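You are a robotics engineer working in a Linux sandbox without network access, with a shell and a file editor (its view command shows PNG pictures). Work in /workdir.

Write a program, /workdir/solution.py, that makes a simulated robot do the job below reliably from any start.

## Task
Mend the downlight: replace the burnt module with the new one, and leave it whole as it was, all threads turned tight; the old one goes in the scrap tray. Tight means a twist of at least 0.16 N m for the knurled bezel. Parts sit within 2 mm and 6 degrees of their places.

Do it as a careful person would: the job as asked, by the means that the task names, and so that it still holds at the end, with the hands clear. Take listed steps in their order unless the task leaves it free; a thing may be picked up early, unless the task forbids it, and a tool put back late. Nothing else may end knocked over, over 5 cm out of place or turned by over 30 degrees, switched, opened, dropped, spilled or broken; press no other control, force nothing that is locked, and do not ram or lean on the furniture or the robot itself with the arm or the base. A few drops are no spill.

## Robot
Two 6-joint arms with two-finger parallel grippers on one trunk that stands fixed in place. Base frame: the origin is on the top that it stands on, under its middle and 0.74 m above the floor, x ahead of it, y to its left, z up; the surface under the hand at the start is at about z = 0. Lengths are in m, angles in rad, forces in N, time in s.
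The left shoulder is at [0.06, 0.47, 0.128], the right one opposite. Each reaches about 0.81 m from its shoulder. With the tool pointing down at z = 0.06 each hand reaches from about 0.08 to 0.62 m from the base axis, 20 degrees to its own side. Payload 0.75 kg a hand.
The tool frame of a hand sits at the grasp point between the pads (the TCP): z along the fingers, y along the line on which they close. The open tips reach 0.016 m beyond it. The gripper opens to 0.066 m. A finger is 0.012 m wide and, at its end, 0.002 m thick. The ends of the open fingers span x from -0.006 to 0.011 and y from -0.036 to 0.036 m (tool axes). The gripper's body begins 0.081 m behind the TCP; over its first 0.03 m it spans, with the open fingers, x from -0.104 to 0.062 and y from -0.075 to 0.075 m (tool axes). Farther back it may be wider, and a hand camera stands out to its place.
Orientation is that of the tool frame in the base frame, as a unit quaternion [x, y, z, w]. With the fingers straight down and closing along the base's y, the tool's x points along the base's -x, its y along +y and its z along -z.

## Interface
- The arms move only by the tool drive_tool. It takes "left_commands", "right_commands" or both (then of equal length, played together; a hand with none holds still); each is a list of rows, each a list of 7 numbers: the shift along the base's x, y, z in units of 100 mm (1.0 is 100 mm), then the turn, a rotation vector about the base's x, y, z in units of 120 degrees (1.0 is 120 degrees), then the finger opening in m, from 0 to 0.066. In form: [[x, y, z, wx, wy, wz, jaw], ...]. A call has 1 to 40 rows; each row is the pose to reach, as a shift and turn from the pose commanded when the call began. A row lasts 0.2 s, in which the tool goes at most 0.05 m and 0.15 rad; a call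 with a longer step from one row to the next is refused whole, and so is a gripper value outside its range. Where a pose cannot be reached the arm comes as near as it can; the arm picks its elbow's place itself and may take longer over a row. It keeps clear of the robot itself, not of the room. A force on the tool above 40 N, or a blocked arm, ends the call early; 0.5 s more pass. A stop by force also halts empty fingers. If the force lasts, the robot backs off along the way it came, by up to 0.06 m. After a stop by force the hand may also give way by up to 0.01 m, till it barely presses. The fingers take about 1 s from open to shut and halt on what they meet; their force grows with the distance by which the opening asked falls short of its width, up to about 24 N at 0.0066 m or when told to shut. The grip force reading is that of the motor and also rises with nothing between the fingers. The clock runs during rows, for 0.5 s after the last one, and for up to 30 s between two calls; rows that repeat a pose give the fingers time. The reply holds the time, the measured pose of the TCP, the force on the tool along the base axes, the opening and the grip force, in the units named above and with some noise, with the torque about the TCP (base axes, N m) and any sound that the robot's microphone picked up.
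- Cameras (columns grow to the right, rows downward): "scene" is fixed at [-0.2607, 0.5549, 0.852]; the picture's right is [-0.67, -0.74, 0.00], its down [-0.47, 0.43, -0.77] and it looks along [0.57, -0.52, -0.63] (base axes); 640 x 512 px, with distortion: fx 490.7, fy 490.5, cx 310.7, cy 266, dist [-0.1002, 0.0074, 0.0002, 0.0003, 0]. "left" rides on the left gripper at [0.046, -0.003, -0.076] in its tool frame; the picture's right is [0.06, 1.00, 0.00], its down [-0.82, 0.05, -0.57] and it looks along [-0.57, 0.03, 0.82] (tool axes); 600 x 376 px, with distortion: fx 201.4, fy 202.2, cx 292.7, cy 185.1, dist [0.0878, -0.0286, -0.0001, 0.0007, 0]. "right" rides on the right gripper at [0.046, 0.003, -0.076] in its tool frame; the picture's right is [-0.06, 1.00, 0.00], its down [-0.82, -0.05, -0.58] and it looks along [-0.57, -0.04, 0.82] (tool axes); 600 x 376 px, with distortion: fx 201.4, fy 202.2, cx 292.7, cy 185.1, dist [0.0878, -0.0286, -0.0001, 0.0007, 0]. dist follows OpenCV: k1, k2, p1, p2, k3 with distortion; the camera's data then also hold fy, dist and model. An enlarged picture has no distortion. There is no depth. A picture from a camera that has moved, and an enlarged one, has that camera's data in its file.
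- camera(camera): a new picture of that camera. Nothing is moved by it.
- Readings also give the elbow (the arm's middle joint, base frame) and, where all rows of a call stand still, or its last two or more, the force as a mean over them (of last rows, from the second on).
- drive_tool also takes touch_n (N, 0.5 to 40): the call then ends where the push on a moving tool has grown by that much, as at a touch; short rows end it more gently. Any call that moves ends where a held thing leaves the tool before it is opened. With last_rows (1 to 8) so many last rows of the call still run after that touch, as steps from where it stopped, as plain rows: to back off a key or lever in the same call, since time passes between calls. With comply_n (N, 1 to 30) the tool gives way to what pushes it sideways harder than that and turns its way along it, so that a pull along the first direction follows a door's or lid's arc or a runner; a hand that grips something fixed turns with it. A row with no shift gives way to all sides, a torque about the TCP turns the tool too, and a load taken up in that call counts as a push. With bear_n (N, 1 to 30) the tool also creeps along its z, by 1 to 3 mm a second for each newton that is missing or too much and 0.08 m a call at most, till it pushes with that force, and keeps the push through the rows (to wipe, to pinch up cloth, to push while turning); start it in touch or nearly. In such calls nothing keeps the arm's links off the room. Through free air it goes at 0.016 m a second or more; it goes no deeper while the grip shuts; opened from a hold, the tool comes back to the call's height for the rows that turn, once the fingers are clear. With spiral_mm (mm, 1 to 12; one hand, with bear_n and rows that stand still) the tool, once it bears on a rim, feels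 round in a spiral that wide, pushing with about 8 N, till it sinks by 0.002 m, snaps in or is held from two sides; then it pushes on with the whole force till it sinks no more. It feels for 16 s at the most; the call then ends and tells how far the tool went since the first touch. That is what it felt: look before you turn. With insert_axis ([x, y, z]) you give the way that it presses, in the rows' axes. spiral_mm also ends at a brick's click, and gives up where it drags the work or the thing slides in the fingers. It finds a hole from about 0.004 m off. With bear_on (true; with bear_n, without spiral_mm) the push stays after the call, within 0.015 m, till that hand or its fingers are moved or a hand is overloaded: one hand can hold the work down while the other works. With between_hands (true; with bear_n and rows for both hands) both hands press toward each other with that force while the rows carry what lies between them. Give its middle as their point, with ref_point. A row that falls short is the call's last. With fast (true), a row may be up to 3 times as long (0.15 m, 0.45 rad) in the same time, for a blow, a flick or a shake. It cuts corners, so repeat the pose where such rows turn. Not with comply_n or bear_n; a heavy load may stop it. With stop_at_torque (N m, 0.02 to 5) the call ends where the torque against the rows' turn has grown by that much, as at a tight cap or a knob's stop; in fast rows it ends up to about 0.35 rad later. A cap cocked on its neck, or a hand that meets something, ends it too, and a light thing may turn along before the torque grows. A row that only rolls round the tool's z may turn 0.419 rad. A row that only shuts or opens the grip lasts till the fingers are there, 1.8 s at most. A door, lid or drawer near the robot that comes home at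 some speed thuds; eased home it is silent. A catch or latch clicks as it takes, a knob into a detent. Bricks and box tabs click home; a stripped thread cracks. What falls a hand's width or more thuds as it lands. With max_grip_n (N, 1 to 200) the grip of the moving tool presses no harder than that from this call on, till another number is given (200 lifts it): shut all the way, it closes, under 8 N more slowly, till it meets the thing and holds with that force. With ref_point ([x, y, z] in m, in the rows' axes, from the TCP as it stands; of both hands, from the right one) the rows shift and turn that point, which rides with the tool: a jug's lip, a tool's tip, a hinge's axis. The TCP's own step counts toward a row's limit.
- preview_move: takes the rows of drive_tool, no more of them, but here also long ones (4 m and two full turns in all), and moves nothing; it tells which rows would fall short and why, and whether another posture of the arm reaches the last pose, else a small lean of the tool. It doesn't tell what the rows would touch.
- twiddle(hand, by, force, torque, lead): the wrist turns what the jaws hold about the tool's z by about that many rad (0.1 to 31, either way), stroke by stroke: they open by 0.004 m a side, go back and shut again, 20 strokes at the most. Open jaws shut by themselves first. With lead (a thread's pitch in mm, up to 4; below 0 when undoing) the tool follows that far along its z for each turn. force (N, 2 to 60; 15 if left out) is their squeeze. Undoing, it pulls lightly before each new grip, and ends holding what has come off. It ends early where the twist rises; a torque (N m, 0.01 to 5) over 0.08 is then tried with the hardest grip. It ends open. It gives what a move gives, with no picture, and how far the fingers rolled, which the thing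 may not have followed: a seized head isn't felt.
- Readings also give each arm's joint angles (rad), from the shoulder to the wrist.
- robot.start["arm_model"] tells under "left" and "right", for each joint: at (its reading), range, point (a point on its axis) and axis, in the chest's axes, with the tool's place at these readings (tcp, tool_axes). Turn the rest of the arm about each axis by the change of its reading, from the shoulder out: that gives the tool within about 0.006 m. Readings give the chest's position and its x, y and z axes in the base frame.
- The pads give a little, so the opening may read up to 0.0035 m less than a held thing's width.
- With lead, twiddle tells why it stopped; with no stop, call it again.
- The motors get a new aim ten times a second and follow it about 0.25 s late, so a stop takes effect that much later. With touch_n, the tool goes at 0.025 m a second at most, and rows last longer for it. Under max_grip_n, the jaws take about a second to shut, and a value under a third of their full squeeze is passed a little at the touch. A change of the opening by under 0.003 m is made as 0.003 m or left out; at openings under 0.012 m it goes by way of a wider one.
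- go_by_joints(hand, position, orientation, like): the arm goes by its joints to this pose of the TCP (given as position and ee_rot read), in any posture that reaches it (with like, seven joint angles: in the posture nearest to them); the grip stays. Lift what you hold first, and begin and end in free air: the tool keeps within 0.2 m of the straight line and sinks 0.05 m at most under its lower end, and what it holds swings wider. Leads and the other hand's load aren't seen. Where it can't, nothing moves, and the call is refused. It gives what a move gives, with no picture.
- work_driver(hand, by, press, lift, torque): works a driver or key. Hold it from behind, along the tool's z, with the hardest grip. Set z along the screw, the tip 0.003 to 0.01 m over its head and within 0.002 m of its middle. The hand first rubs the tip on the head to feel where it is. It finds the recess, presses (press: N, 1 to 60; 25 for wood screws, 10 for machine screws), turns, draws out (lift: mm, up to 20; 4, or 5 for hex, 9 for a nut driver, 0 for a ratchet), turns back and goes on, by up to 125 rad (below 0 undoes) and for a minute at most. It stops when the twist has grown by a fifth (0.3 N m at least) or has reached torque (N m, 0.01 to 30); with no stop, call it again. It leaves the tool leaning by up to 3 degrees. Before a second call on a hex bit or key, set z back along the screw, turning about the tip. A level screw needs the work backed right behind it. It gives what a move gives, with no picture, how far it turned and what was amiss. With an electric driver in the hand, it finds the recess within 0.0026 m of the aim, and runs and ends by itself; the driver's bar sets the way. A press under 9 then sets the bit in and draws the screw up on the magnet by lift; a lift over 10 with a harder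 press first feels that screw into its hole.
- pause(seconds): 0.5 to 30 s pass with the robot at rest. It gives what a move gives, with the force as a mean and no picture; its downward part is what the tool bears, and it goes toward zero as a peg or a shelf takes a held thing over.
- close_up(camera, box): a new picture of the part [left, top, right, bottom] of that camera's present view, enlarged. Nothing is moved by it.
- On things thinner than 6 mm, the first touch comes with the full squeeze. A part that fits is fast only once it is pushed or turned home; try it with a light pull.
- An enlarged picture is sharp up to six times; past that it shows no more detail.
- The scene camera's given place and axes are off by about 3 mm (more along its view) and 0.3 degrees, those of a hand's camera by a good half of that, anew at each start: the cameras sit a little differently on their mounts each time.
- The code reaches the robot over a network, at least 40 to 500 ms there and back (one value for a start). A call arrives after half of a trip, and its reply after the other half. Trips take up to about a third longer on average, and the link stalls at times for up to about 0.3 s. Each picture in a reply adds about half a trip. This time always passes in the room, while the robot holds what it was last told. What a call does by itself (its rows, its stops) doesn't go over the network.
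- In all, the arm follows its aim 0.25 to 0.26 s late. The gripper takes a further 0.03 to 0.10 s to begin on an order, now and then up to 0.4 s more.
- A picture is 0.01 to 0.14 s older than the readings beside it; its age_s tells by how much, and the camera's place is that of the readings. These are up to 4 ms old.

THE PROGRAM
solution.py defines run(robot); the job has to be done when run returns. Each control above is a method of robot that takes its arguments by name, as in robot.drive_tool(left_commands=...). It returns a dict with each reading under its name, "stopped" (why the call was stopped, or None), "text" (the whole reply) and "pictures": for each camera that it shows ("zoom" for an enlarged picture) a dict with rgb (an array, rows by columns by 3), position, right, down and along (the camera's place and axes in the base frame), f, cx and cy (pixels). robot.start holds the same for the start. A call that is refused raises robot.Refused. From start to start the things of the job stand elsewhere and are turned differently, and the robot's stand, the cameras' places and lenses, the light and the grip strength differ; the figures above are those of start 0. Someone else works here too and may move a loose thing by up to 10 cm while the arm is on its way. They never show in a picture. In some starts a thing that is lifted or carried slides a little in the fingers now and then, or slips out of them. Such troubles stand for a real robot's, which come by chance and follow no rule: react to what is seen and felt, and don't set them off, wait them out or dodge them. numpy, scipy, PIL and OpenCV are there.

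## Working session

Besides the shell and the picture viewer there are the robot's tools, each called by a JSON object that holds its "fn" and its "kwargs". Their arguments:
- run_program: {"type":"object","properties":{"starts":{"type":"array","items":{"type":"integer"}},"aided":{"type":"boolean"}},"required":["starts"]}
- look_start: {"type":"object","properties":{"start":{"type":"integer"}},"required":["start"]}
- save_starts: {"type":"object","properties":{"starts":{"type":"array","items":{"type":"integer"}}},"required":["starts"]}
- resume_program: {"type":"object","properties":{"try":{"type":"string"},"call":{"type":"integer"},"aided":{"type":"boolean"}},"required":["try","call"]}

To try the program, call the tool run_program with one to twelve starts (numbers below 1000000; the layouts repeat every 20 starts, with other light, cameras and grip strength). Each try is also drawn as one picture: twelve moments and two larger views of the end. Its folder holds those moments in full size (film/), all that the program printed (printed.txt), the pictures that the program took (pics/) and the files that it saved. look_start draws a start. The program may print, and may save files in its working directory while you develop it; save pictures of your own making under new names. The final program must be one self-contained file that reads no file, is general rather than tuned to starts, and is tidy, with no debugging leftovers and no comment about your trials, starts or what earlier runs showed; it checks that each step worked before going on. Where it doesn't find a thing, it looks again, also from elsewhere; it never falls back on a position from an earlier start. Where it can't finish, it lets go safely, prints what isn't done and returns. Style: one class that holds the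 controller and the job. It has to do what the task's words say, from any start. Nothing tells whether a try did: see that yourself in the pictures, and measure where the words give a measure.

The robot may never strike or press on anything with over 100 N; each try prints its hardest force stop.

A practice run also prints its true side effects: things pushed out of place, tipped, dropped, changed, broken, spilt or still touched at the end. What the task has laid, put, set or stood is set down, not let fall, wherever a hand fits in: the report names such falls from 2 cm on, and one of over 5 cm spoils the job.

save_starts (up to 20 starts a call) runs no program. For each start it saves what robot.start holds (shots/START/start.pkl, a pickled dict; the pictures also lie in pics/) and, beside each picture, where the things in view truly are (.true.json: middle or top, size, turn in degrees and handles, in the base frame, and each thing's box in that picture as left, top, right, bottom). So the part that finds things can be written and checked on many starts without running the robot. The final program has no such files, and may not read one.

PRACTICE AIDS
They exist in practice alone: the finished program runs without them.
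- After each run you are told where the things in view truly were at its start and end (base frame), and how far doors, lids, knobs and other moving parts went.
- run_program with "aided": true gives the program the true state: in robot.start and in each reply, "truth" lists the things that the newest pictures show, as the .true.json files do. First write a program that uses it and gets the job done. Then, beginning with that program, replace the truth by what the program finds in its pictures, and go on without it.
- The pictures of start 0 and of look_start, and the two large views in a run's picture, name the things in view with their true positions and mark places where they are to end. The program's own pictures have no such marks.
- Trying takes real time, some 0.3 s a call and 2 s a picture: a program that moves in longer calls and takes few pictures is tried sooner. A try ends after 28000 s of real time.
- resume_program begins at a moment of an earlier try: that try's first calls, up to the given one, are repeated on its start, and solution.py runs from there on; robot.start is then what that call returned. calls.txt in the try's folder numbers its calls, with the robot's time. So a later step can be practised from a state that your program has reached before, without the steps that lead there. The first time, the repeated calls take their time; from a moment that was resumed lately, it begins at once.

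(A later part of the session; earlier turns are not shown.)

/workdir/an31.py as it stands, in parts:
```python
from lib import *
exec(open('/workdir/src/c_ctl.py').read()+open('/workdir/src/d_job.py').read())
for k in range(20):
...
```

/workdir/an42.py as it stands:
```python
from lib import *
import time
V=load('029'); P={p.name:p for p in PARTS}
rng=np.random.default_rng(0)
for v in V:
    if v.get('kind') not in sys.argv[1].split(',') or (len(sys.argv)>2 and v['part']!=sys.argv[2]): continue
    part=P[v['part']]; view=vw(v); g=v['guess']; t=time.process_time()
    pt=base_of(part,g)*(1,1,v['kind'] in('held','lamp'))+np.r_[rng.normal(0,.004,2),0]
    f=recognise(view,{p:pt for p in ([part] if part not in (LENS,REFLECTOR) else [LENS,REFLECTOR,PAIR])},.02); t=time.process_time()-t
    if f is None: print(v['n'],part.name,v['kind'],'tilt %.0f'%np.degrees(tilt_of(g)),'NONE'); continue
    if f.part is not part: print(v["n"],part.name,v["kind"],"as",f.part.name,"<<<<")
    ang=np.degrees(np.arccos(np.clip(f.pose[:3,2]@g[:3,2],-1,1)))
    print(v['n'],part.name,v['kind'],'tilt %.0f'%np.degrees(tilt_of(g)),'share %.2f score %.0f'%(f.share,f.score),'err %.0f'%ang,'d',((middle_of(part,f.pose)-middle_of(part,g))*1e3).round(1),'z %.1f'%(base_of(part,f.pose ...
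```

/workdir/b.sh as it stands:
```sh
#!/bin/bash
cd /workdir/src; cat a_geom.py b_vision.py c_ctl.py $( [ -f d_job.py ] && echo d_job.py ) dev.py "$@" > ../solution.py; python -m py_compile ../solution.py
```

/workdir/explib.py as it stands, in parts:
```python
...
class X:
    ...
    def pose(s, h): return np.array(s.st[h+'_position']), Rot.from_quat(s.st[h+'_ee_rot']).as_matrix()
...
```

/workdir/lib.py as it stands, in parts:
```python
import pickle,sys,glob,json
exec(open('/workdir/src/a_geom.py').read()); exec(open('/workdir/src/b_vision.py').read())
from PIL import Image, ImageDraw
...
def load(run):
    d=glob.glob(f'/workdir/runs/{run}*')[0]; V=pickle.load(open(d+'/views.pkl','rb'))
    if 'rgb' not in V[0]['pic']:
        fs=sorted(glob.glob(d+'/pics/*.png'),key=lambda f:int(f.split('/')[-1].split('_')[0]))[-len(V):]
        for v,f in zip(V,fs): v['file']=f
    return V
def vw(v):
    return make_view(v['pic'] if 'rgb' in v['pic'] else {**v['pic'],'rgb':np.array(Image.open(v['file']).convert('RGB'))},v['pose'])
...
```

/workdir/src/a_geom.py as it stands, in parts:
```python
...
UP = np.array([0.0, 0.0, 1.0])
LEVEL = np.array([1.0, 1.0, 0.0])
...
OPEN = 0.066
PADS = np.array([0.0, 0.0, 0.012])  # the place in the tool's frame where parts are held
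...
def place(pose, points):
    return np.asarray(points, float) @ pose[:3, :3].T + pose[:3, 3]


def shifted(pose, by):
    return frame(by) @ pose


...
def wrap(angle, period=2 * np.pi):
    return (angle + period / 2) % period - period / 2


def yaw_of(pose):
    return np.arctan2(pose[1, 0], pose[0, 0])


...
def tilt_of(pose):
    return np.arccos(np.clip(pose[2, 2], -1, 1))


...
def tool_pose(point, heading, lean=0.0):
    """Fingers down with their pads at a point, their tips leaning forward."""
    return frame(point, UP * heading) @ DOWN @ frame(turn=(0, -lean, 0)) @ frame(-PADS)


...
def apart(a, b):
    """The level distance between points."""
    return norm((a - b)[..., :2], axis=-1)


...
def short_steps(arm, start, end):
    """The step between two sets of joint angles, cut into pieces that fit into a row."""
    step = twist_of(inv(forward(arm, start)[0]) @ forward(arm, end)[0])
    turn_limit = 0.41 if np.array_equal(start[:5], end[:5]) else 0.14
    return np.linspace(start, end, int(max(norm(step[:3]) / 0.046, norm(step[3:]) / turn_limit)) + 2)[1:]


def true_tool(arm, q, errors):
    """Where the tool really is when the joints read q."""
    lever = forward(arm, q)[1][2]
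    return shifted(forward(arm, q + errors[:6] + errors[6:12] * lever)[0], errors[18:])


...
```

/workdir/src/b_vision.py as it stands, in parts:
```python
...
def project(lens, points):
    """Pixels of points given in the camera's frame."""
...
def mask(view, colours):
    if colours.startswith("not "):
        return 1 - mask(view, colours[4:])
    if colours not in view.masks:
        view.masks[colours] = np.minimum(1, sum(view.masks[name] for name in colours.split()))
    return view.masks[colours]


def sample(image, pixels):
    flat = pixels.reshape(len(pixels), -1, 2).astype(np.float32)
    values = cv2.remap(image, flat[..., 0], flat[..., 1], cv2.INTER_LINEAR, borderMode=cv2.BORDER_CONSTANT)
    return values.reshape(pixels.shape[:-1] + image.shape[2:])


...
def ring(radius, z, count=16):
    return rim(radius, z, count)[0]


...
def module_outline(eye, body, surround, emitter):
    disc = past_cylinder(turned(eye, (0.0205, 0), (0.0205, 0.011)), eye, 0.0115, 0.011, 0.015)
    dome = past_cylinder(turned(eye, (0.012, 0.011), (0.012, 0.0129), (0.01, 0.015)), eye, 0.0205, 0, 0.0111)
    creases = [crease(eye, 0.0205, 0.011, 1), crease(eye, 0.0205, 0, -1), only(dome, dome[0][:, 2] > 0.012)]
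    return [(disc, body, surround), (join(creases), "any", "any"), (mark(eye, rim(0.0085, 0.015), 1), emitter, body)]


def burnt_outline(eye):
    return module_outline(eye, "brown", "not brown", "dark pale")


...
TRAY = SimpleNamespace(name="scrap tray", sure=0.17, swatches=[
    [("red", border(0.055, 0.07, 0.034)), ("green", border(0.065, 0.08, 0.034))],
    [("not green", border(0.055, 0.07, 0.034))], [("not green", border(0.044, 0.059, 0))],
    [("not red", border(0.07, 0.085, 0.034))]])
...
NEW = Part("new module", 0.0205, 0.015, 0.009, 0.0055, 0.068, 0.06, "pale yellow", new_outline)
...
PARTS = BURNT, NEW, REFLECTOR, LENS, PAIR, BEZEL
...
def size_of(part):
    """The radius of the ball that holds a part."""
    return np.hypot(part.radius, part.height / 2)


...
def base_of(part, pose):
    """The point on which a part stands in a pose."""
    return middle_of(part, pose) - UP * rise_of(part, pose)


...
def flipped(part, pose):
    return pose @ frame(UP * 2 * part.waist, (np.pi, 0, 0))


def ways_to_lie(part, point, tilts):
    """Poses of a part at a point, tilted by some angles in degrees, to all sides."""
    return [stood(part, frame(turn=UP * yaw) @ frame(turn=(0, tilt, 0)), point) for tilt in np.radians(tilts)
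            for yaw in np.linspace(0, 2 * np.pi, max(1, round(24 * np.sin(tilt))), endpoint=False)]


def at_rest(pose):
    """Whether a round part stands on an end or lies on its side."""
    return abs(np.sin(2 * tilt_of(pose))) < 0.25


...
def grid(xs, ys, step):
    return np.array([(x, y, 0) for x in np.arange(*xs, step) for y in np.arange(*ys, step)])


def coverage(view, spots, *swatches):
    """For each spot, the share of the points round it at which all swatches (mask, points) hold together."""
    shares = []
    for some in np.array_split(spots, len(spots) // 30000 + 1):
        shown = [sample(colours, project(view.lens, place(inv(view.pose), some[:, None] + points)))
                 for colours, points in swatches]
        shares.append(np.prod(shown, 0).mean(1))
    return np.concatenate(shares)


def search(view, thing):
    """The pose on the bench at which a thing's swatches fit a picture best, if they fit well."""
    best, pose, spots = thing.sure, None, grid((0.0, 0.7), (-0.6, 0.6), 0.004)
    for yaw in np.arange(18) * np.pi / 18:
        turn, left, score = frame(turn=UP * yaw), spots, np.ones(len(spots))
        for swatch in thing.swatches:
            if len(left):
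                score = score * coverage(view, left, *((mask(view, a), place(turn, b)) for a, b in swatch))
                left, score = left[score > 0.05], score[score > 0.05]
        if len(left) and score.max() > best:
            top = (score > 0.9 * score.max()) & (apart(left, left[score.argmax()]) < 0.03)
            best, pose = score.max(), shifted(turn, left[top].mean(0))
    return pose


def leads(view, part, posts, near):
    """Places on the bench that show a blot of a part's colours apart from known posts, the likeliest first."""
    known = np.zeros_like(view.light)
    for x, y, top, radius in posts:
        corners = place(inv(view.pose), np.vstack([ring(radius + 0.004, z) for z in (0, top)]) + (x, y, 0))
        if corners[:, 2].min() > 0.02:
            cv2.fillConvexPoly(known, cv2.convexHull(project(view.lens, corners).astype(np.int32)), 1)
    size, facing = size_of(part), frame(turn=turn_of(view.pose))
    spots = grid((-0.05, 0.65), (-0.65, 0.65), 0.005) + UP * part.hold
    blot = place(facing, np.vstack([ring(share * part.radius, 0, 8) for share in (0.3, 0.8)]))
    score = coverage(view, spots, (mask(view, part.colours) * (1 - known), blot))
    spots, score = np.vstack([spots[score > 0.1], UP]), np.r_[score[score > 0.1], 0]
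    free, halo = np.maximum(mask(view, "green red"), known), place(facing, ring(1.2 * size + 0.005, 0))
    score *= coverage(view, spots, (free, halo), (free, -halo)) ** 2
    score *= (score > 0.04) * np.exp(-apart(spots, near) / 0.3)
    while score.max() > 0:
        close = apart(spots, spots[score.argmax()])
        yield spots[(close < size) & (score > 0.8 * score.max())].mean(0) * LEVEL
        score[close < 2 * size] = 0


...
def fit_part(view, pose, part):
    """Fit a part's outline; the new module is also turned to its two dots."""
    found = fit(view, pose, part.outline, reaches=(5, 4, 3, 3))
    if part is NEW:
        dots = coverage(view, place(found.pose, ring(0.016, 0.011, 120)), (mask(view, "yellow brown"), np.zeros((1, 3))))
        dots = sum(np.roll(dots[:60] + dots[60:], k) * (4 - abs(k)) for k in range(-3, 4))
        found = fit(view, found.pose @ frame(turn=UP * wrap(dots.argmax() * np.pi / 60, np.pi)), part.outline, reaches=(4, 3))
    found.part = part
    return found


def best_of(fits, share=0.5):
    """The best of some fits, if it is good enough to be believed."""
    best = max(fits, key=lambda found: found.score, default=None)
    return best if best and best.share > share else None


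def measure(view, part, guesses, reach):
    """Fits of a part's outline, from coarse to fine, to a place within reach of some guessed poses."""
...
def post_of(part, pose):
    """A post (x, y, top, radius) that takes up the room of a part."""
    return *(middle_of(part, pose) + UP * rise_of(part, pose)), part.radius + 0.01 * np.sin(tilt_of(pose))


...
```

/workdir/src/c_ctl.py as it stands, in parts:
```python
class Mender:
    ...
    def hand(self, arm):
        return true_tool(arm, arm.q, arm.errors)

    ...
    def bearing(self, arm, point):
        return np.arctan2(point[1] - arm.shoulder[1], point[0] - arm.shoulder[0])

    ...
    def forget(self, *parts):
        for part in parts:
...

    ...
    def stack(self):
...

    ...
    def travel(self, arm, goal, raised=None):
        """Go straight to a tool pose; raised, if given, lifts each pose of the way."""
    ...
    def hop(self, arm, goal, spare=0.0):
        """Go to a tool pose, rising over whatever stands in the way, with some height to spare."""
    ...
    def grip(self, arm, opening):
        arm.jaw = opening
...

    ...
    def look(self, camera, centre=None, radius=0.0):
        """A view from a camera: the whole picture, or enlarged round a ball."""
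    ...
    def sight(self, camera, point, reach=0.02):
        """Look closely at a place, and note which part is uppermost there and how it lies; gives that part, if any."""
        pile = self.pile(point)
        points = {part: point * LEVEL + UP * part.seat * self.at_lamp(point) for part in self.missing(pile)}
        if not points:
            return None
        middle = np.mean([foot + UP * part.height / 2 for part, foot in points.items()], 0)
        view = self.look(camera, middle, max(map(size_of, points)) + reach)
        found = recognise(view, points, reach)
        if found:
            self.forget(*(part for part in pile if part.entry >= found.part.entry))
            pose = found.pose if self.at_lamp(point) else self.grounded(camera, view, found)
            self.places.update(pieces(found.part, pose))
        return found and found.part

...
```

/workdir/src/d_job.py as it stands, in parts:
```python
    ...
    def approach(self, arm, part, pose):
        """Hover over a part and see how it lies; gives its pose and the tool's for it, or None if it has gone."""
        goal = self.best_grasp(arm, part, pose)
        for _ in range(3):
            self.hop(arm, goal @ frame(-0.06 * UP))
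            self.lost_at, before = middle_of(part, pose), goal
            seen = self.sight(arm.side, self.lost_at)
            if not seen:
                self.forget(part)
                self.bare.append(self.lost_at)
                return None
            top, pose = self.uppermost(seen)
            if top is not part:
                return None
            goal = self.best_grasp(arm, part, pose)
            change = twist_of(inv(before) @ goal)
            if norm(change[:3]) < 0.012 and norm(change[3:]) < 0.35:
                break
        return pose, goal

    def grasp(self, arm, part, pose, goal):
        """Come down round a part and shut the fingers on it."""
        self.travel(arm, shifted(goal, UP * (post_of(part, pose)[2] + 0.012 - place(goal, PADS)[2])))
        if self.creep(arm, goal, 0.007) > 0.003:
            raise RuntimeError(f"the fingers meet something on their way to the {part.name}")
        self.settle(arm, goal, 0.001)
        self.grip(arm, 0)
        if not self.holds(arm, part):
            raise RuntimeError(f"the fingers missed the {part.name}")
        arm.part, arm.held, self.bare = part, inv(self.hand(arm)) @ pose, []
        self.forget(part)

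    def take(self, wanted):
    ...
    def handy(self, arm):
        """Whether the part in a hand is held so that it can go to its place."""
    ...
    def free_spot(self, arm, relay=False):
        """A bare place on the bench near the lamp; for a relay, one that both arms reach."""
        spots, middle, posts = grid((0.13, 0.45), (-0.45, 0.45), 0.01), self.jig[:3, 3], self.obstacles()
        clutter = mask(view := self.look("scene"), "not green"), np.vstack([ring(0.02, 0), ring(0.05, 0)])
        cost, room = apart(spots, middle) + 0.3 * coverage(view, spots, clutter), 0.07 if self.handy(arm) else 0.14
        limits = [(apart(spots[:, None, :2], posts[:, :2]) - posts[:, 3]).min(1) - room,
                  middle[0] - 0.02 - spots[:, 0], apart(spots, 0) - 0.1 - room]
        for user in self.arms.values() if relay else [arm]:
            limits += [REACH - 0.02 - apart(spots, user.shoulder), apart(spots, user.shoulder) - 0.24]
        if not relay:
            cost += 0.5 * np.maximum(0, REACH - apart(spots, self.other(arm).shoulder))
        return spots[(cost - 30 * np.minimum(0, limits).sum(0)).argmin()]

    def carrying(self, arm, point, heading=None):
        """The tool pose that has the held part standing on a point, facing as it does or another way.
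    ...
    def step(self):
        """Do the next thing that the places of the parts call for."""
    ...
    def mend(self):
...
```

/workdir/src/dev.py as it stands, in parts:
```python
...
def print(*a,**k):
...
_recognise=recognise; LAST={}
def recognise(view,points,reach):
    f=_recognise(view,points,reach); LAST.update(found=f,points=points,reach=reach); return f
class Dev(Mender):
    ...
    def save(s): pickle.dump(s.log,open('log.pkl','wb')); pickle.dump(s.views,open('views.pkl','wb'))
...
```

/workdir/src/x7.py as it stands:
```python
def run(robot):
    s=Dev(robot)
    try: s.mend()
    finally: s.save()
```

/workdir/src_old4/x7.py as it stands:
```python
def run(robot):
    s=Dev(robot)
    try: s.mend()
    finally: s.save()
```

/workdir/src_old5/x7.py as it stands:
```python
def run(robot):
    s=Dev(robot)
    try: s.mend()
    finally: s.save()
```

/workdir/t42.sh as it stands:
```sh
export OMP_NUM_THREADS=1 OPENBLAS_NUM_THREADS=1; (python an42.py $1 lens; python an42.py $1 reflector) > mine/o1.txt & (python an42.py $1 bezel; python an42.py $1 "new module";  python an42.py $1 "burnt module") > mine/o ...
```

View /workdir/mine/a.png

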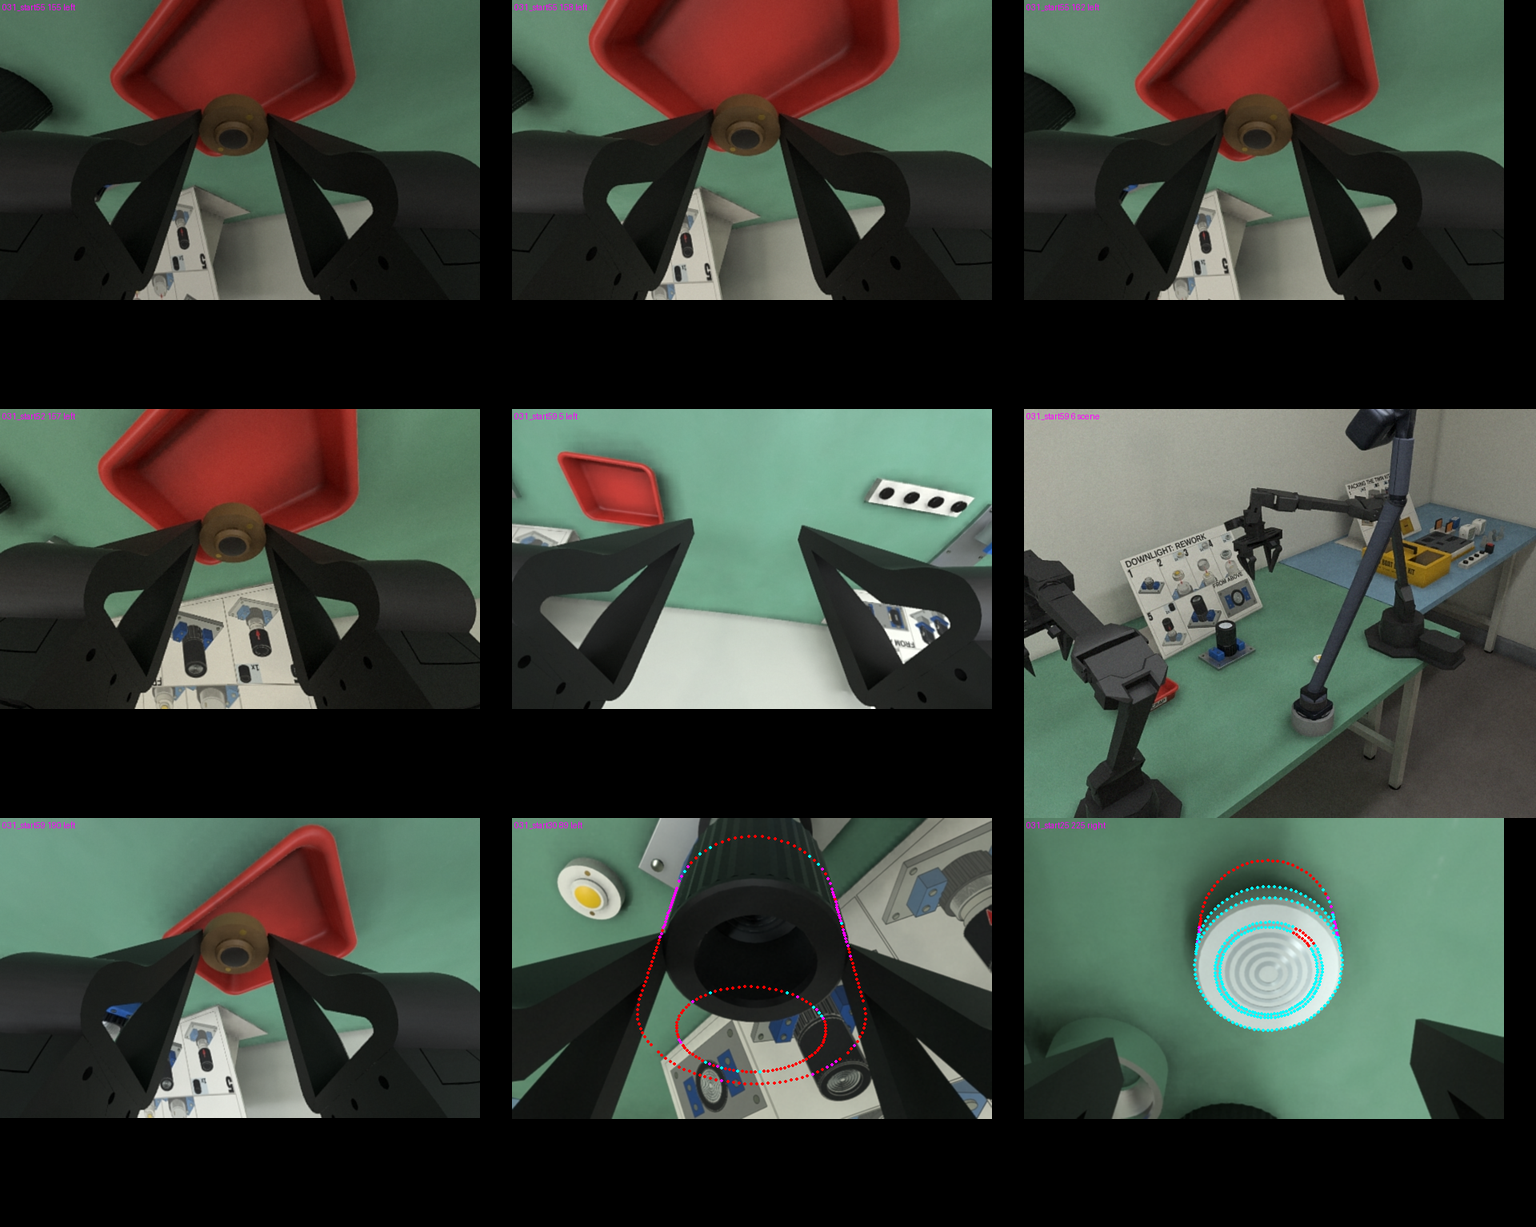

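```bash
cd /workdir; cat > ed.py <<'E'
class F:
    def __init__(s,n): s.n='/workdir/src/'+n; s.s=open(s.n).read()
    def rep(s,a,b):
        assert s.s.count(a)==1,(s.s.count(a),a)
        s.s=s.s.replace(a,b); s.w()
    def cut(s,a,b,new):
        i=s.s.index(a); j=s.s.index(b,i) if b else len(s.s)
        s.s=s.s[:i]+new+s.s[j:]; s.w()
    def w(s): open(s.n,'w').write(s.s)
A,B,C,D,V=map(F,('a_geom.py','b_vision.py','c_ctl.py','d_job.py','dev.py'))
E
python - <<'E'
from ed import *
A.cut('    turn_limit = 0.41','\n\ndef true_tool','''    turn_limit = 0.41 if np.array_equal(start[:5], end[:5]) else 0.14
    stops = np.linspace(start, end, int(max(norm(step[:3]) / 0.046, norm(step[3:]) / turn_limit)) + 2)
    return [end] if len(stops) == 2 else [q for a, b in zip(stops, stops[1:]) for q in short_steps(arm, a, b)]
''')
B.rep('''    if colours.startswith("not "):
        return 1 - mask(view, colours[4:])
    if colours not in view.masks:''','''    if colours not in view.masks:''')
B.rep('''module_outline(eye, "brown", "not brown", "dark pale")''','''module_outline(eye, "brown", "green blue yellow red dark pale", "dark pale")''')
B.cut('def coverage(','def search','''def shows(view, colours, points):
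    """How far points have some colours; outside the picture they have none."""
    if colours.startswith("not "):
        return 1 - shows(view, colours[4:], points)
    return sample(mask(view, colours), project(view.lens, place(inv(view.pose), points)))


def coverage(view, spots, *swatches):
    """For each spot, the share of the points round it at which all swatches (colours, points) hold together."""
    return np.concatenate([np.prod([shows(view, colours, some[:, None] + points) for colours, points in swatches], 0).mean(1)
                           for some in np.array_split(spots, len(spots) // 30000 + 1)])


def halo(view, radius, count=16):
    """A circle that faces the camera."""
    return ring(radius, 0, count) @ view.pose[:3, :3].T


''')
B.rep("*((mask(view, a), place(turn, b)) for a, b in swatch)","*((colours, place(turn, points)) for colours, points in swatch)")
B.cut('    size, facing = size_of','    while score.max()','''    view.masks.update(known=known, wanted=mask(view, part.colours) * (1 - known))
    spots, size = grid((-0.05, 0.65), (-0.65, 0.65), 0.005) + UP * part.hold, size_of(part)
    score = coverage(view, spots, ("wanted", np.vstack([halo(view, share * part.radius, 8) for share in (0.3, 0.8)])))
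    spots, score = np.vstack([spots[score > 0.1], UP]), np.r_[score[score > 0.1], 0]
    score *= coverage(view, spots, *(("green red known", side * halo(view, 1.2 * size + 0.005)) for side in (1, -1))) ** 2
    score *= (score > 0.04) * np.exp(-apart(spots, near) / 0.3)
''')
B.rep('''        dots = coverage(view, place(found.pose, ring(0.016, 0.011, 120)), (mask(view, "yellow brown"), np.zeros((1, 3))))''','''        dots = shows(view, "yellow brown", place(found.pose, ring(0.016, 0.011, 120)))''')
B.cut('def recognise','\n\n# -----','''def recognise(view, points, reach, vagueness):
    """Which of some parts is in a picture, and how it lies; each would stand within reach of its point.

    Vagueness is by how much the camera's place may be off, as a share of its distance."""
    fits = []
    for tilts in [0, 180], [90], [15, 30, 45, 60, 75, 105, 120, 135, 150, 165]:
        more = [found for part, point in points.items() for found in measure(view, part, ways_to_lie(part, point, tilts), reach)]
        more += [fit_part(view, flipped(found.part, found.pose), found.part) for found in more if found.share > 0.4]
        for found in more:
            off = base_of(found.part, found.pose) - points[found.part]
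            astray = max(abs(off[2]), apart(off, 0) - 1.5 * reach) - vagueness * norm(points[found.part] - view.pose[:3, 3])
            found.score += 15 * at_rest(found.pose) - 5000 * max(0, astray)
        fits += [found for found in more if found.score > 35]
        if best_of(fits, 0.78):
            break
    return best_of(fits)
''')
C.rep('''        found = recognise(view, points, reach)
        if found:
            self.forget(*(part for part in pile if part.entry >= found.part.entry))
''','''        vague = camera != "scene" and not (self.calibrated and camera == self.worker.side)
        found = recognise(view, points, reach, 0.1 if vague else 0.012 if camera == "scene" else 0.025)
        if found:
            top = post_of(found.part, found.pose)[2]
            self.forget(*(part for part in pile if part.entry >= found.part.entry or post_of(part, self.places[part])[2] > top))
''')
D.rep('''        clutter = mask(view := self.look("scene"), "not green"), np.vstack([ring(0.02, 0), ring(0.05, 0)])
        cost, room = apart(spots, middle) + 0.3 * coverage(view, spots, clutter), 0.07 if self.handy(arm) else 0.14
''','''        clutter = coverage(self.look("scene"), spots, ("not green", np.vstack([ring(0.02, 0), ring(0.05, 0)])))
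        cost, room = apart(spots, middle) + 0.3 * clutter, 0.07 if self.handy(arm) else 0.14
''')
D.rep('''        self.travel(arm, shifted(goal, UP * (post_of''','''        self.forget(part)
        self.travel(arm, shifted(goal, UP * (post_of''')
D.rep('''@ pose, []
        self.forget(part)
''','''@ pose, []
''')
V.rep('''def recognise(view,points,reach):
    f=_recognise(view,points,reach); LAST.update(found=f,points=points,reach=reach); return f''','''def recognise(view,points,reach,vague):
    f=_recognise(view,points,reach,vague); LAST.update(found=f,points=points,reach=reach); return f''')
E
cat > an52.py <<'E'
from lib import *
import re
# tray search on hand pictures
for d in sorted(glob.glob('runs/028*')+glob.glob('runs/03[01]*'))[int(sys.argv[1])::2]:
    run=d.split('/')[1]; log=open(d+'/log.txt').read()
    ns=[int(m) for m in re.findall(r'^ *(\d+) +\d+ +(?:locate|spy) scrap tray',log,re.M)]
    out=[]
    for v in load(run):
        if v['tag']!='scene' and v['pic'].get('dist') is not None and v['pose'][2,3]<.25 and any(0<=n-v['n']<3 for n in ns) and len(out)<3:
            p=search(vw(v),TRAY); t=v['jig'][:3,3]+(-.01,.285,0)
            out.append(None if p is None else (*((p[:2,3]-t[:2])*1e3).round().astype(int).tolist(),round(np.degrees(wrap(yaw_of(p),np.pi)))))
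    print(run,out,flush=True)
E
export OMP_NUM_THREADS=1; python an52.py 0 >mine/o1.txt & python an52.py 1; wait; cat mine/o1.txt
```

```text
028_start43 [(-4, -5, 0)]
028_start45 [(16, -9, 0), (16, -11, 0)]
028_start47 [(-7, 10, 0)]
028_start49 [(2, 3, 0), (2, 3, 0)]
028_start51 [(0, 1, 0)]
028_start53 [(-2, 3, 0)]
030_start54 [(0, -1, 0)]
031_start25 [(9, -3, 0)]
031_start45 [(16, -11, 0), (16, -11, 0)]
031_start52 [(-2, 2, 0), (-3, 0, 0)]
031_start56 [(0, 3, 0)]
031_start58 [(-6, 5, 10)]
031_start60 [(-3, 4, 0)]
028_start42 [(15, 16, 0), (15, 10, 0)]
028_start44 [(-8, 5, 10)]
028_start46 [(0, 7, 10)]
028_start48 [(19, 12, 0), (21, 10, 0)]
028_start50 [(-2, 1, 0)]
028_start52 []
030_start44 [(-8, 3, 10)]
031_start23 [(-2, 5, 0)]
031_start30 [(2, 1, 0)]
031_start46 [(1, 8, 10)]
031_start55 [(1, -2, 10), (-7, 2, 0), (-3, 2, 0)]
031_start57 [(0, 1, 0)]
031_start59 [(10, -13, 0), (12, -9, 0)]
```

```bash
cd /workdir; cat > an53.py <<'E'
from lib import *
import time
P={p.name:p for p in PARTS}
runs=sorted(d.split('/')[1] for g in sys.argv[2:] for d in glob.glob('runs/'+g))
T=0;N=0
for run in runs[int(sys.argv[1])::2]:
    V=load(run); seen=[]
    for v in V:
        if 'points' not in v: continue
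        key=(v['tag'],tuple((np.array(v['centre'])*50).round()),tuple(v['points']),tuple((v['pose'][:3,3]*50).round()))
        if seen.count(key)>1: continue
        seen.append(key)
        worker='left' if v['jig'][1,3]>-.025 else 'right'
        vague=.012 if v['tag']=='scene' else .025 if v['tag']==worker and v['n']>20 else .1
        t=time.process_time(); f=recognise(vw(v),{P[k]:x for k,x in v['points'].items()},v['reach'],vague); T+=time.process_time()-t; N+=1
        old=v['found']
        same=(f is None and old is None) or (f is not None and old is not None and f.part.name==v['part'] and norm((f.pose-old)[:3,3])<.002)
        if not same or f and f.score<80: print(run,v['n'],v['tag'],np.array(v['centre'])*1e3,'old',v['part'],None if old is None else round(np.degrees(tilt_of(old))),'new',f and (f.part.name,'%.2f %.0f'%(f.share,f.score),base_of(f.part,f.pose)*1e3,round(np.degrees(tilt_of(f.pose)))),flush=True)
print(N,T/N)
E
export OMP_NUM_THREADS=1; time (python an53.py 0 '030*' '031*' >mine/o1.txt & python an53.py 1 '030*' '031*'; wait; cat mine/o1.txt)
```

```text
031_start25 225 right [ 185.17 -201.28    9.5 ] old reflector with its lens 0 new ('lens', '0.91 172', array([ 185.08, -201.14,    0.05]), 0)
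110 0.7112174704454544
031_start59 8 scene [ 498.33 -305.      7.5 ] old new module 70 new None
031_start59 213 scene [ 500.   -311.67    7.5 ] old new module 70 new None
031_start59 217 scene [ 500.  -307.5    7.5] old new module 70 new None
031_start59 221 scene [ 500.   -311.67    7.5 ] old new module 70 new None
031_start59 234 right [ 500.  -312.5    7.5] old new module 118 new None
031_start59 247 right [ 500.  -310.     7.5] old new module 68 new None
031_start59 253 scene [ 480.  -285.     7.5] old new module 79 new None
031_start59 293 right [ 495.  -315.     7.5] old new module 118 new None
031_start59 337 right [ 505.  -340.     7.5] old new module 23 new None
031_start59 351 right [358.  -44.   67.5] old new module 149 new None
031_start59 356 right [358.  -44.   67.5] old new module 172 new None
031_start59 363 scene [465.  -85.    7.5] old new module 112 new None
031_start59 369 scene [465.  -85.    7.5] old new module 112 new None
031_start59 375 scene [472.5 -85.    7.5] old new module 66 new None
142 1.325838471063379
real	3m3.653s
user	4m23.856s
sys	0m3.916s
```

```bash
cd /workdir; sed -i 's/,PAIR\])},.02)/,PAIR])},.02,.012 if v["tag"]=="scene" else .025)/' an42.py; time bash t42.sh bench,scene,lean; ./b.sh x7.py
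```

```text
170 lens bench tilt 91 share 0.58 score 41 err 5 d [-0.8 0.8 1. ] z -1.4 t 3.9 
368 reflector bench tilt 91 share 0.53 score 38 err 2 d [-0.9 2.2 -3.5] z -6.5 t 3.9 
372 reflector bench tilt 91 share 0.58 score 42 err 179 d [4.7 1.4 3.4] z 0.3 t 4.0 <<<<
436 reflector bench tilt 89 share 0.58 score 58 err 1 d [0.1 0.1 0.5] z -1.1 t 3.3 
438 reflector bench tilt 89 share 0.69 score 85 err 3 d [ 0.4 -1.1 -1.2] z -3.0 t 3.5 
440 reflector bench tilt 89 share 0.67 score 52 err 179 d [3.4 0.4 1.6] z -0.0 t 4.3 <<<<
441 reflector scene tilt 89 share 0.68 score 82 err 2 d [1.8 0.9 3.3] z 1.7 t 11.1 
444 reflector lean tilt 89 share 0.69 score 83 err 3 d [ 0. -1.1 -1.3] z -3.1 t 3.5 
751 new bench tilt 90 NONE
827 new scene tilt 89 share 0.82 score 60 err 103 d [ 1.9 -0.3 1.1] z 7.2 t 0.9 <<<<
137 lens bench tilt 0 share 0.98 score 193 err 1 d [-0.7 -0.4 -1.4] z -1.2 t 0.8 
139 lens bench tilt 0 share 0.84 score 149 err 0 d [-0.3 -0.5 -1.4] z -1.0 t 0.7 
real	2m22.813s
user	3m33.507s
sys	0m4.003s
```

```bash
cd /workdir; python - <<'E'
from ed import *
B.rep("        if best_of(fits, 0.78):\n","        if any(found.score > 100 and found.share > 0.75 for found in fits):\n")
E
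cat > src/x9.py <<'E'
class Faulty(Dev):
    def plan(s):
        s.rng=np.random.default_rng(int(abs(s.state['left_position'][0]*1e4+s.state['right_position'][1]*1e8))+SEED); s.leg=0
        s.faults=set(s.rng.choice(6,2,replace=False).tolist())
    def deliver(s,arm):
        leg=s.leg; s.leg+=1
        if leg not in s.faults: return super().deliver(arm)
        r=s.rng; m=s.jig[:3,3]; b=s.bearing(arm,m); mode=r.choice(['edge','tumble'])
        if arm is not s.worker: mode='tumble'; m=s.hand(arm)[:3,3]*LEVEL
        a=r.uniform(0,6.28); way=np.array([np.cos(a),np.sin(a),0])
        if mode=='edge':
            top=max([NEW.entry]+[post_of(p,s.places[p])[2] for p in s.stack()])
            tool=s.carrying(arm,m+way*r.uniform(.005,.045)+UP*(top+r.uniform(.008,.02)),b)
        else:
            way[0]=-abs(way[0]); tool=tool_pose(m+way*r.uniform(.08,.13)+UP*r.uniform(.07,.11),b,r.choice([-.5,-.3,.7,.9]))
        s.hop(arm,tool); print('FAULT',mode,arm.part.name,((place(s.hand(arm),PADS)-s.jig[:3,3])*1e3).round())
        s.grip(arm,OPEN); s.grip(arm,0)
        raise RuntimeError('dropped')
SEED=0
def run(robot):
    s=Faulty(robot); s.plan()
    try: s.mend()
    finally: s.save()
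E
./b.sh x9.py
```

```text
(no output)
```

{"fn": "run_program", "kwargs": {"starts": [20,21,22,23,24,25,26,55,59]}}

```text
start 20: the program ran to its end; ended at 518 s after 412 calls; force stops 0; side effects: none; picture: runs/032_start20/film.png
truly, at the start (base frame, m): new module middle [0.236, -0.304, 0.008], turned 68.0 degrees; frosted lens middle [0.367, -0.15, 0.091], turned -90.0 degrees; knurled bezel middle [0.367, -0.15, 0.074], turned -90.0 degrees; scrap tray top [0.357, 0.135, 0.004], turned -87.0 degrees; leaflet middle [0.551, -0.249, 0.133], turned -87.0 degrees; screw holder middle [0.267, 0.71, 0.008], turned -90.0 degrees; scrap tray middle [0.357, 0.135, 0.018], turned -87.0 degrees
truly, at the end (base frame, m): round reflector middle [0.367, -0.15, 0.08], turned -89.0 degrees; frosted lens middle [0.367, -0.15, 0.091], turned -89.0 degrees; knurled bezel middle [0.367, -0.15, 0.075], turned 104.0 degrees; burnt module middle [0.356, 0.135, 0.012], turned -18.0 degrees; scrap tray top [0.357, 0.135, 0.004], turned -87.0 degrees; screw holder middle [0.267, 0.71, 0.008], turned -90.0 degrees; leaflet middle [0.551, -0.249, 0.133], turned -87.0 degrees; scrap tray middle [0.357, 0.135, 0.018], turned -87.0 degrees
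FAULT tumble bezel [-109.   -4.   90.]
Trouble: dropped.
FAULT tumble burnt module [ -8. -89.  85.]
Trouble: dropped.
Trouble: the fingers missed the burnt module.
The bezel is down and holds a twist of over 0.24 N m.
The downlight is mended.

start 21: the program ran to its end; ended at 607 s after 516 calls; force stops 0; side effects: none; picture: runs/032_start21/film.png
truly, at the start (base frame, m): new module middle [0.266, -0.196, 0.008], turned -11.0 degrees; frosted lens middle [0.367, -0.15, 0.091], turned -90.0 degrees; knurled bezel middle [0.367, -0.15, 0.074], turned -90.0 degrees; scrap tray top [0.357, 0.135, 0.004], turned -87.0 degrees; scrap tray middle [0.357, 0.135, 0.018], turned -87.0 degrees; leaflet middle [0.559, -0.037, 0.133], turned -87.0 degrees
truly, at the end (base frame, m): round reflector middle [0.367, -0.15, 0.08], turned -90.0 degrees; frosted lens middle [0.367, -0.149, 0.091], turned -90.0 degrees; knurled bezel middle [0.367, -0.15, 0.075], turned 15.0 degrees; burnt module middle [0.357, 0.135, 0.012], turned -53.0 degrees; scrap tray top [0.357, 0.135, 0.004], turned -87.0 degrees; scrap tray middle [0.357, 0.135, 0.018], turned -87.0 degrees
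FAULT edge bezel [ 17. -23. 137.]
Trouble: dropped.
FAULT edge burnt module [-7. -1. 94.]
Trouble: dropped.
The bezel is down and holds a twist of over 0.26 N m.
The downlight is mended.

start 22: the program ran to its end; ended at 933 s after 582 calls; force stops 8, the hardest at 48 N; side effects: none; picture: runs/032_start22/film.png
truly, at the start (base frame, m): new module middle [0.09, -0.259, 0.008], turned 104.0 degrees; frosted lens middle [0.267, -0.1, 0.091], turned -90.0 degrees; knurled bezel middle [0.267, -0.1, 0.074], turned -90.0 degrees; scrap tray top [0.257, 0.185, 0.004], turned -87.0 degrees; scrap tray middle [0.257, 0.185, 0.018], turned -87.0 degrees; leaflet middle [0.481, -0.191, 0.133], turned -99.0 degrees
truly, at the end (base frame, m): new module middle [0.09, -0.259, 0.008], turned 104.0 degrees; round reflector middle [0.164, -0.205, 0.009], turned -81.0 degrees; frosted lens middle [0.165, -0.205, 0.02], turned -82.0 degrees; knurled bezel middle [0.145, -0.104, 0.026], turned 124.0 degrees; burnt module middle [0.071, 0.089, 0.008], turned -64.0 degrees; scrap tray top [0.257, 0.185, 0.004], turned -87.0 degrees; leaflet middle [0.481, -0.191, 0.133], turned -99.0 degrees; scrap tray middle [0.257, 0.185, 0.018], turned -87.0 degrees
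FAULT tumble burnt module [-173.  144.   73.]
Trouble: dropped.
Trouble: the burnt module is stuck.
Trouble: the burnt module is stuck.
Trouble: the burnt module is stuck.
Trouble: stopped in row 1 (left hand): the force on the tool passed its limit at 46 N (the readings are from after the stop); the commanded pose is now the measured one.
Trouble: stopped in row 1 (left hand): the force on the tool passed its limit at 46 N (the readings are from after the stop); the commanded pose is now the measured one.
Trouble: the burnt module is stuck.
Trouble: stopped in row 1 (left hand): the force on the tool passed its limit at 43 N (the readings are from after the stop); the commanded pose is now the measured one.
Trouble: stopped in row 1 (left hand): the force on the tool passed its limit at 48 N (the readings are from after the stop); the commanded pose is now the measured one.
Trouble: stopped in row 1 (left hand): the force on the tool passed its limit at 44 N (the readings are from after the stop); the commanded pose is now the measured one.
Trouble: stopped in row 1 (left hand): the force on the tool passed its limit at 40 N (the readings are from after the stop); the commanded pose is now the measured one.
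Trouble: stopped in row 1 (left hand): the force on the tool passed its limit at 47 N (the readings are from after the stop); the commanded pose is now the measured one.
Trouble: stopped in row 1 (left hand): the force on the tool passed its limit at 44 N (the readings are from after the stop); the commanded pose is now the measured one.
Not done: the burnt module is not in the scrap tray; the new module is not fitted; the reflector is not fitted; the lens is not fitted; the bezel is not fitted; the bezel is not tightened on the mended lamp.

start 23: the program ran to its end; ended at 527 s after 425 calls; force stops 0; side effects: none; picture: runs/032_start23/film.png
truly, at the start (base frame, m): new module middle [0.251, -0.169, 0.008], turned 38.0 degrees; frosted lens middle [0.317, -0.05, 0.091], turned -90.0 degrees; knurled bezel middle [0.317, -0.05, 0.074], turned -90.0 degrees; scrap tray top [0.307, 0.235, 0.004], turned -87.0 degrees; leaflet middle [0.507, -0.187, 0.133], turned -92.0 degrees; scrap tray middle [0.307, 0.235, 0.018], turned -87.0 degrees
truly, at the end (base frame, m): frosted lens middle [0.318, -0.049, 0.091], turned -76.0 degrees; knurled bezel middle [0.317, -0.05, 0.075], turned 39.0 degrees; burnt module middle [0.307, 0.234, 0.012], turned -47.0 degrees; scrap tray middle [0.307, 0.235, 0.018], turned -87.0 degrees; leaflet middle [0.507, -0.187, 0.133], turned -92.0 degrees; screw holder middle [0.217, 0.81, 0.008], turned -90.0 degrees
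FAULT tumble bezel [ -28. -118.  106.]
Trouble: dropped.
FAULT tumble reflector with its lens [-101.  -18.   95.]
Trouble: dropped.
The bezel is down and holds a twist of over 0.24 N m.
The downlight is mended.

start 24: the program ran to its end; ended at 3400 s after 1813 calls; force stops 0; side effects: none; picture: runs/032_start24/film.png
truly, at the start (base frame, m): new module middle [0.181, -0.297, 0.008], turned -129.0 degrees; frosted lens middle [0.317, -0.05, 0.091], turned -90.0 degrees; knurled bezel middle [0.317, -0.05, 0.074], turned -90.0 degrees; scrap tray top [0.307, 0.235, 0.004], turned -87.0 degrees; leaflet middle [0.499, -0.163, 0.133], turned -81.0 degrees; scrap tray middle [0.307, 0.235, 0.018], turned -87.0 degrees
truly, at the end (base frame, m): new module middle [0.208, -0.046, 0.008], turned -99.0 degrees; round reflector middle [0.288, -0.198, 0.009], turned -99.0 degrees; frosted lens middle [0.289, -0.199, 0.02], turned -99.0 degrees; knurled bezel middle [0.217, -0.094, 0.026], turned 128.0 degrees; burnt module middle [0.308, 0.236, 0.012], turned -47.0 degrees; scrap tray top [0.307, 0.235, 0.004], turned -87.0 degrees; scrap tray middle [0.307, 0.235, 0.018], turned -87.0 degrees; screw holder middle [0.217, 0.81, 0.008], turned -90.0 degrees; leaflet middle [0.499, -0.163, 0.133], turned -81.0 degrees
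FAULT tumble bezel [-87. -21.  80.]
Trouble: dropped.
FAULT tumble new module [-103.   15.   68.]
Trouble: dropped.
Trouble: the new module is nowhere to be seen.
Trouble: the new module is nowhere to be seen.
Trouble: the new module is nowhere to be seen.
Trouble: the new module is nowhere to be seen.
Trouble: the new module is nowhere to be seen.
Trouble: the new module is nowhere to be seen.
Trouble: the new module is nowhere to be seen.
Trouble: the new module is nowhere to be seen.
Trouble: the new module is nowhere to be seen.
Trouble: the new module is nowhere to be seen.
Trouble: the new module is nowhere to be seen.
Not done: the new module is not fitted; the reflector is not fitted; the lens is not fitted; the bezel is not fitted; the bezel is not tightened on the mended lamp.

start 25: the program ran to its end; ended at 324 s after 243 calls; force stops 14, the hardest at 58 N; side effects: none; picture: runs/032_start25/film.png
truly, at the start (base frame, m): new module middle [0.289, -0.261, 0.008], turned -173.0 degrees; frosted lens middle [0.317, -0.1, 0.091], turned -90.0 degrees; knurled bezel middle [0.317, -0.1, 0.074], turned -90.0 degrees; scrap tray top [0.307, 0.185, 0.004], turned -87.0 degrees; scrap tray middle [0.307, 0.185, 0.018], turned -87.0 degrees; leaflet middle [0.565, -0.047, 0.133], turned -89.0 degrees
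truly, at the end (base frame, m): new module middle [0.289, -0.261, 0.008], turned -173.0 degrees; round reflector middle [0.181, -0.196, 0.009], turned -77.0 degrees; frosted lens middle [0.181, -0.197, 0.02], turned -77.0 degrees; knurled bezel middle [0.191, -0.097, 0.026], turned 117.0 degrees; burnt module middle [0.165, 0.042, 0.008], turned 93.0 degrees; scrap tray top [0.307, 0.185, 0.004], turned -87.0 degrees; scrap tray middle [0.307, 0.185, 0.018], turned -87.0 degrees
he readings are from after the stop); the commanded pose is now the measured one.
Trouble: stopped in row 2 (left hand): the force on the tool passed its limit at 43 N (the readings are from after the stop); the commanded pose is now the measured one.
Trouble: stopped in row 2 (left hand): the force on the tool passed its limit at 42 N (the readings are from after the stop); the commanded pose is now the measured one.
Trouble: stopped in row 2 (left hand): the force on the tool passed its limit at 49 N (the readings are from after the stop); the commanded pose is now the measured one.
Trouble: stopped in row 2 (left hand): the force on the tool passed its limit at 47 N (the readings are from after the stop); the commanded pose is now the measured one.
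Trouble: stopped in row 2 (left hand): the force on the tool passed its limit at 58 N (the readings are from after the stop); the commanded pose is now the measured one.
Trouble: stopped in row 2 (left hand): the force on the tool passed its limit at 41 N (the readings are from after the stop); the commanded pose is now the measured one.
Trouble: stopped in row 2 (left hand): the force on the tool passed its limit at 42 N (the readings are from after the stop); the commanded pose is now the measured one.
Trouble: stopped in row 2 (left hand): the force on the tool passed its limit at 42 N (the readings are from after the stop); the commanded pose is now the measured one.
Trouble: stopped in row 2 (left hand): the force on the tool passed its limit at 44 N (the readings are from after the stop); the commanded pose is now the measured one.
Trouble: stopped in row 2 (left hand): the force on the tool passed its limit at 45 N (the readings are from after the stop); the commanded pose is now the measured one.
Trouble: stopped in row 1 (left hand): the force on the tool passed its limit at 40 N (the readings are from after the stop); the commanded pose is now the measured one.
Trouble: stopped in row 1 (left hand): the force on the tool passed its limit at 44 N (the readings are from after the stop); the commanded pose is now the measured one.
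Trouble: stopped in row 1 (left hand): the force on the tool passed its limit at 40 N (the readings are from after the stop); the commanded pose is now the measured one.
Not done: the burnt module is not in the scrap tray; the new module is not fitted; the reflector is not fitted; the lens is not fitted; the bezel is not fitted; the bezel is not tightened on the mended lamp.

start 26: the program ran to its end; ended at 725 s after 476 calls; force stops 0; side effects: none; picture: runs/032_start26/film.png
truly, at the start (base frame, m): new module middle [0.221, -0.226, 0.008], turned -113.0 degrees; frosted lens middle [0.267, -0.05, 0.091], turned -90.0 degrees; knurled bezel middle [0.267, -0.05, 0.074], turned -90.0 degrees; scrap tray top [0.257, 0.235, 0.004], turned -87.0 degrees; leaflet middle [0.472, -0.168, 0.133], turned -86.0 degrees; scrap tray middle [0.257, 0.235, 0.018], turned -87.0 degrees
truly, at the end (base frame, m): new module middle [0.267, -0.05, 0.068], turned -90.0 degrees; round reflector middle [0.267, -0.05, 0.08], turned -91.0 degrees; frosted lens middle [0.267, -0.05, 0.091], turned -91.0 degrees; knurled bezel middle [0.267, -0.05, 0.075], turned 80.0 degrees; burnt module middle [0.257, 0.234, 0.012], turned -49.0 degrees; scrap tray top [0.258, 0.235, 0.004], turned -87.0 degrees; scrap tray middle [0.258, 0.235, 0.018], turned -87.0 degrees; leaflet middle [0.472, -0.168, 0.133], turned -86.0 degrees
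FAULT edge bezel [-23.  -8. 138.]
Trouble: dropped.
FAULT tumble new module [  -1. -119.   77.]
Trouble: dropped.
The bezel is down and holds a twist of over 0.26 N m.
The downlight is mended.

start 55: the program ran to its end; ended at 535 s after 444 calls; force stops 0; side effects: none; picture: runs/032_start55/film.png
truly, at the start (base frame, m): new module middle [0.2, -0.187, 0.008], turned 24.0 degrees; frosted lens middle [0.317, 0.0, 0.091], turned -90.0 degrees; knurled bezel middle [0.317, 0.0, 0.074], turned -90.0 degrees; scrap tray top [0.307, 0.285, 0.004], turned -87.0 degrees; leaflet middle [0.56, -0.106, 0.133], turned -85.0 degrees; scrap tray middle [0.307, 0.285, 0.018], turned -87.0 degrees
truly, at the end (base frame, m): new module middle [0.317, 0.0, 0.068], turned 90.0 degrees; round reflector middle [0.187, 0.039, 0.017], turned -58.0 degrees; frosted lens middle [0.205, 0.052, 0.007], turned -104.0 degrees; knurled bezel middle [0.427, 0.186, 0.026], turned 94.0 degrees; burnt module middle [0.305, 0.283, 0.012], turned -67.0 degrees; scrap tray top [0.307, 0.285, 0.004], turned -87.0 degrees; scrap tray middle [0.307, 0.285, 0.018], turned -87.0 degrees
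FAULT edge bezel [ 21.  33. 141.]
Trouble: dropped.
FAULT edge reflector with its lens [-30.  13.  97.]
Trouble: dropped.
Not done: the reflector is not fitted; the lens is not fitted; the bezel is not fitted; the bezel is not tightened on the mended lamp.

start 59: the program ran to its end; ended at 567 s after 442 calls; force stops 0; side effects: none; picture: runs/032_start59/film.png
truly, at the start (base frame, m): new module middle [0.154, -0.211, 0.008], turned 3.0 degrees; frosted lens middle [0.367, -0.05, 0.091], turned -90.0 degrees; knurled bezel middle [0.367, -0.05, 0.074], turned -90.0 degrees; scrap tray top [0.357, 0.235, 0.004], turned -87.0 degrees; scrap tray middle [0.357, 0.235, 0.018], turned -87.0 degrees; leaflet middle [0.583, -0.107, 0.133], turned -86.0 degrees
truly, at the end (base frame, m): frosted lens middle [0.367, -0.05, 0.091], turned -90.0 degrees; knurled bezel middle [0.367, -0.05, 0.075], turned 140.0 degrees; burnt module middle [0.355, 0.234, 0.012], turned -67.0 degrees; scrap tray top [0.357, 0.235, 0.004], turned -87.0 degrees; scrap tray middle [0.357, 0.235, 0.018], turned -87.0 degrees
FAULT tumble bezel [-73. -45.  94.]
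Trouble: dropped.
FAULT edge burnt module [ 4.  2. 89.]
Trouble: dropped.
The bezel is down and holds a twist of over 0.26 N m.
The downlight is mended.
```

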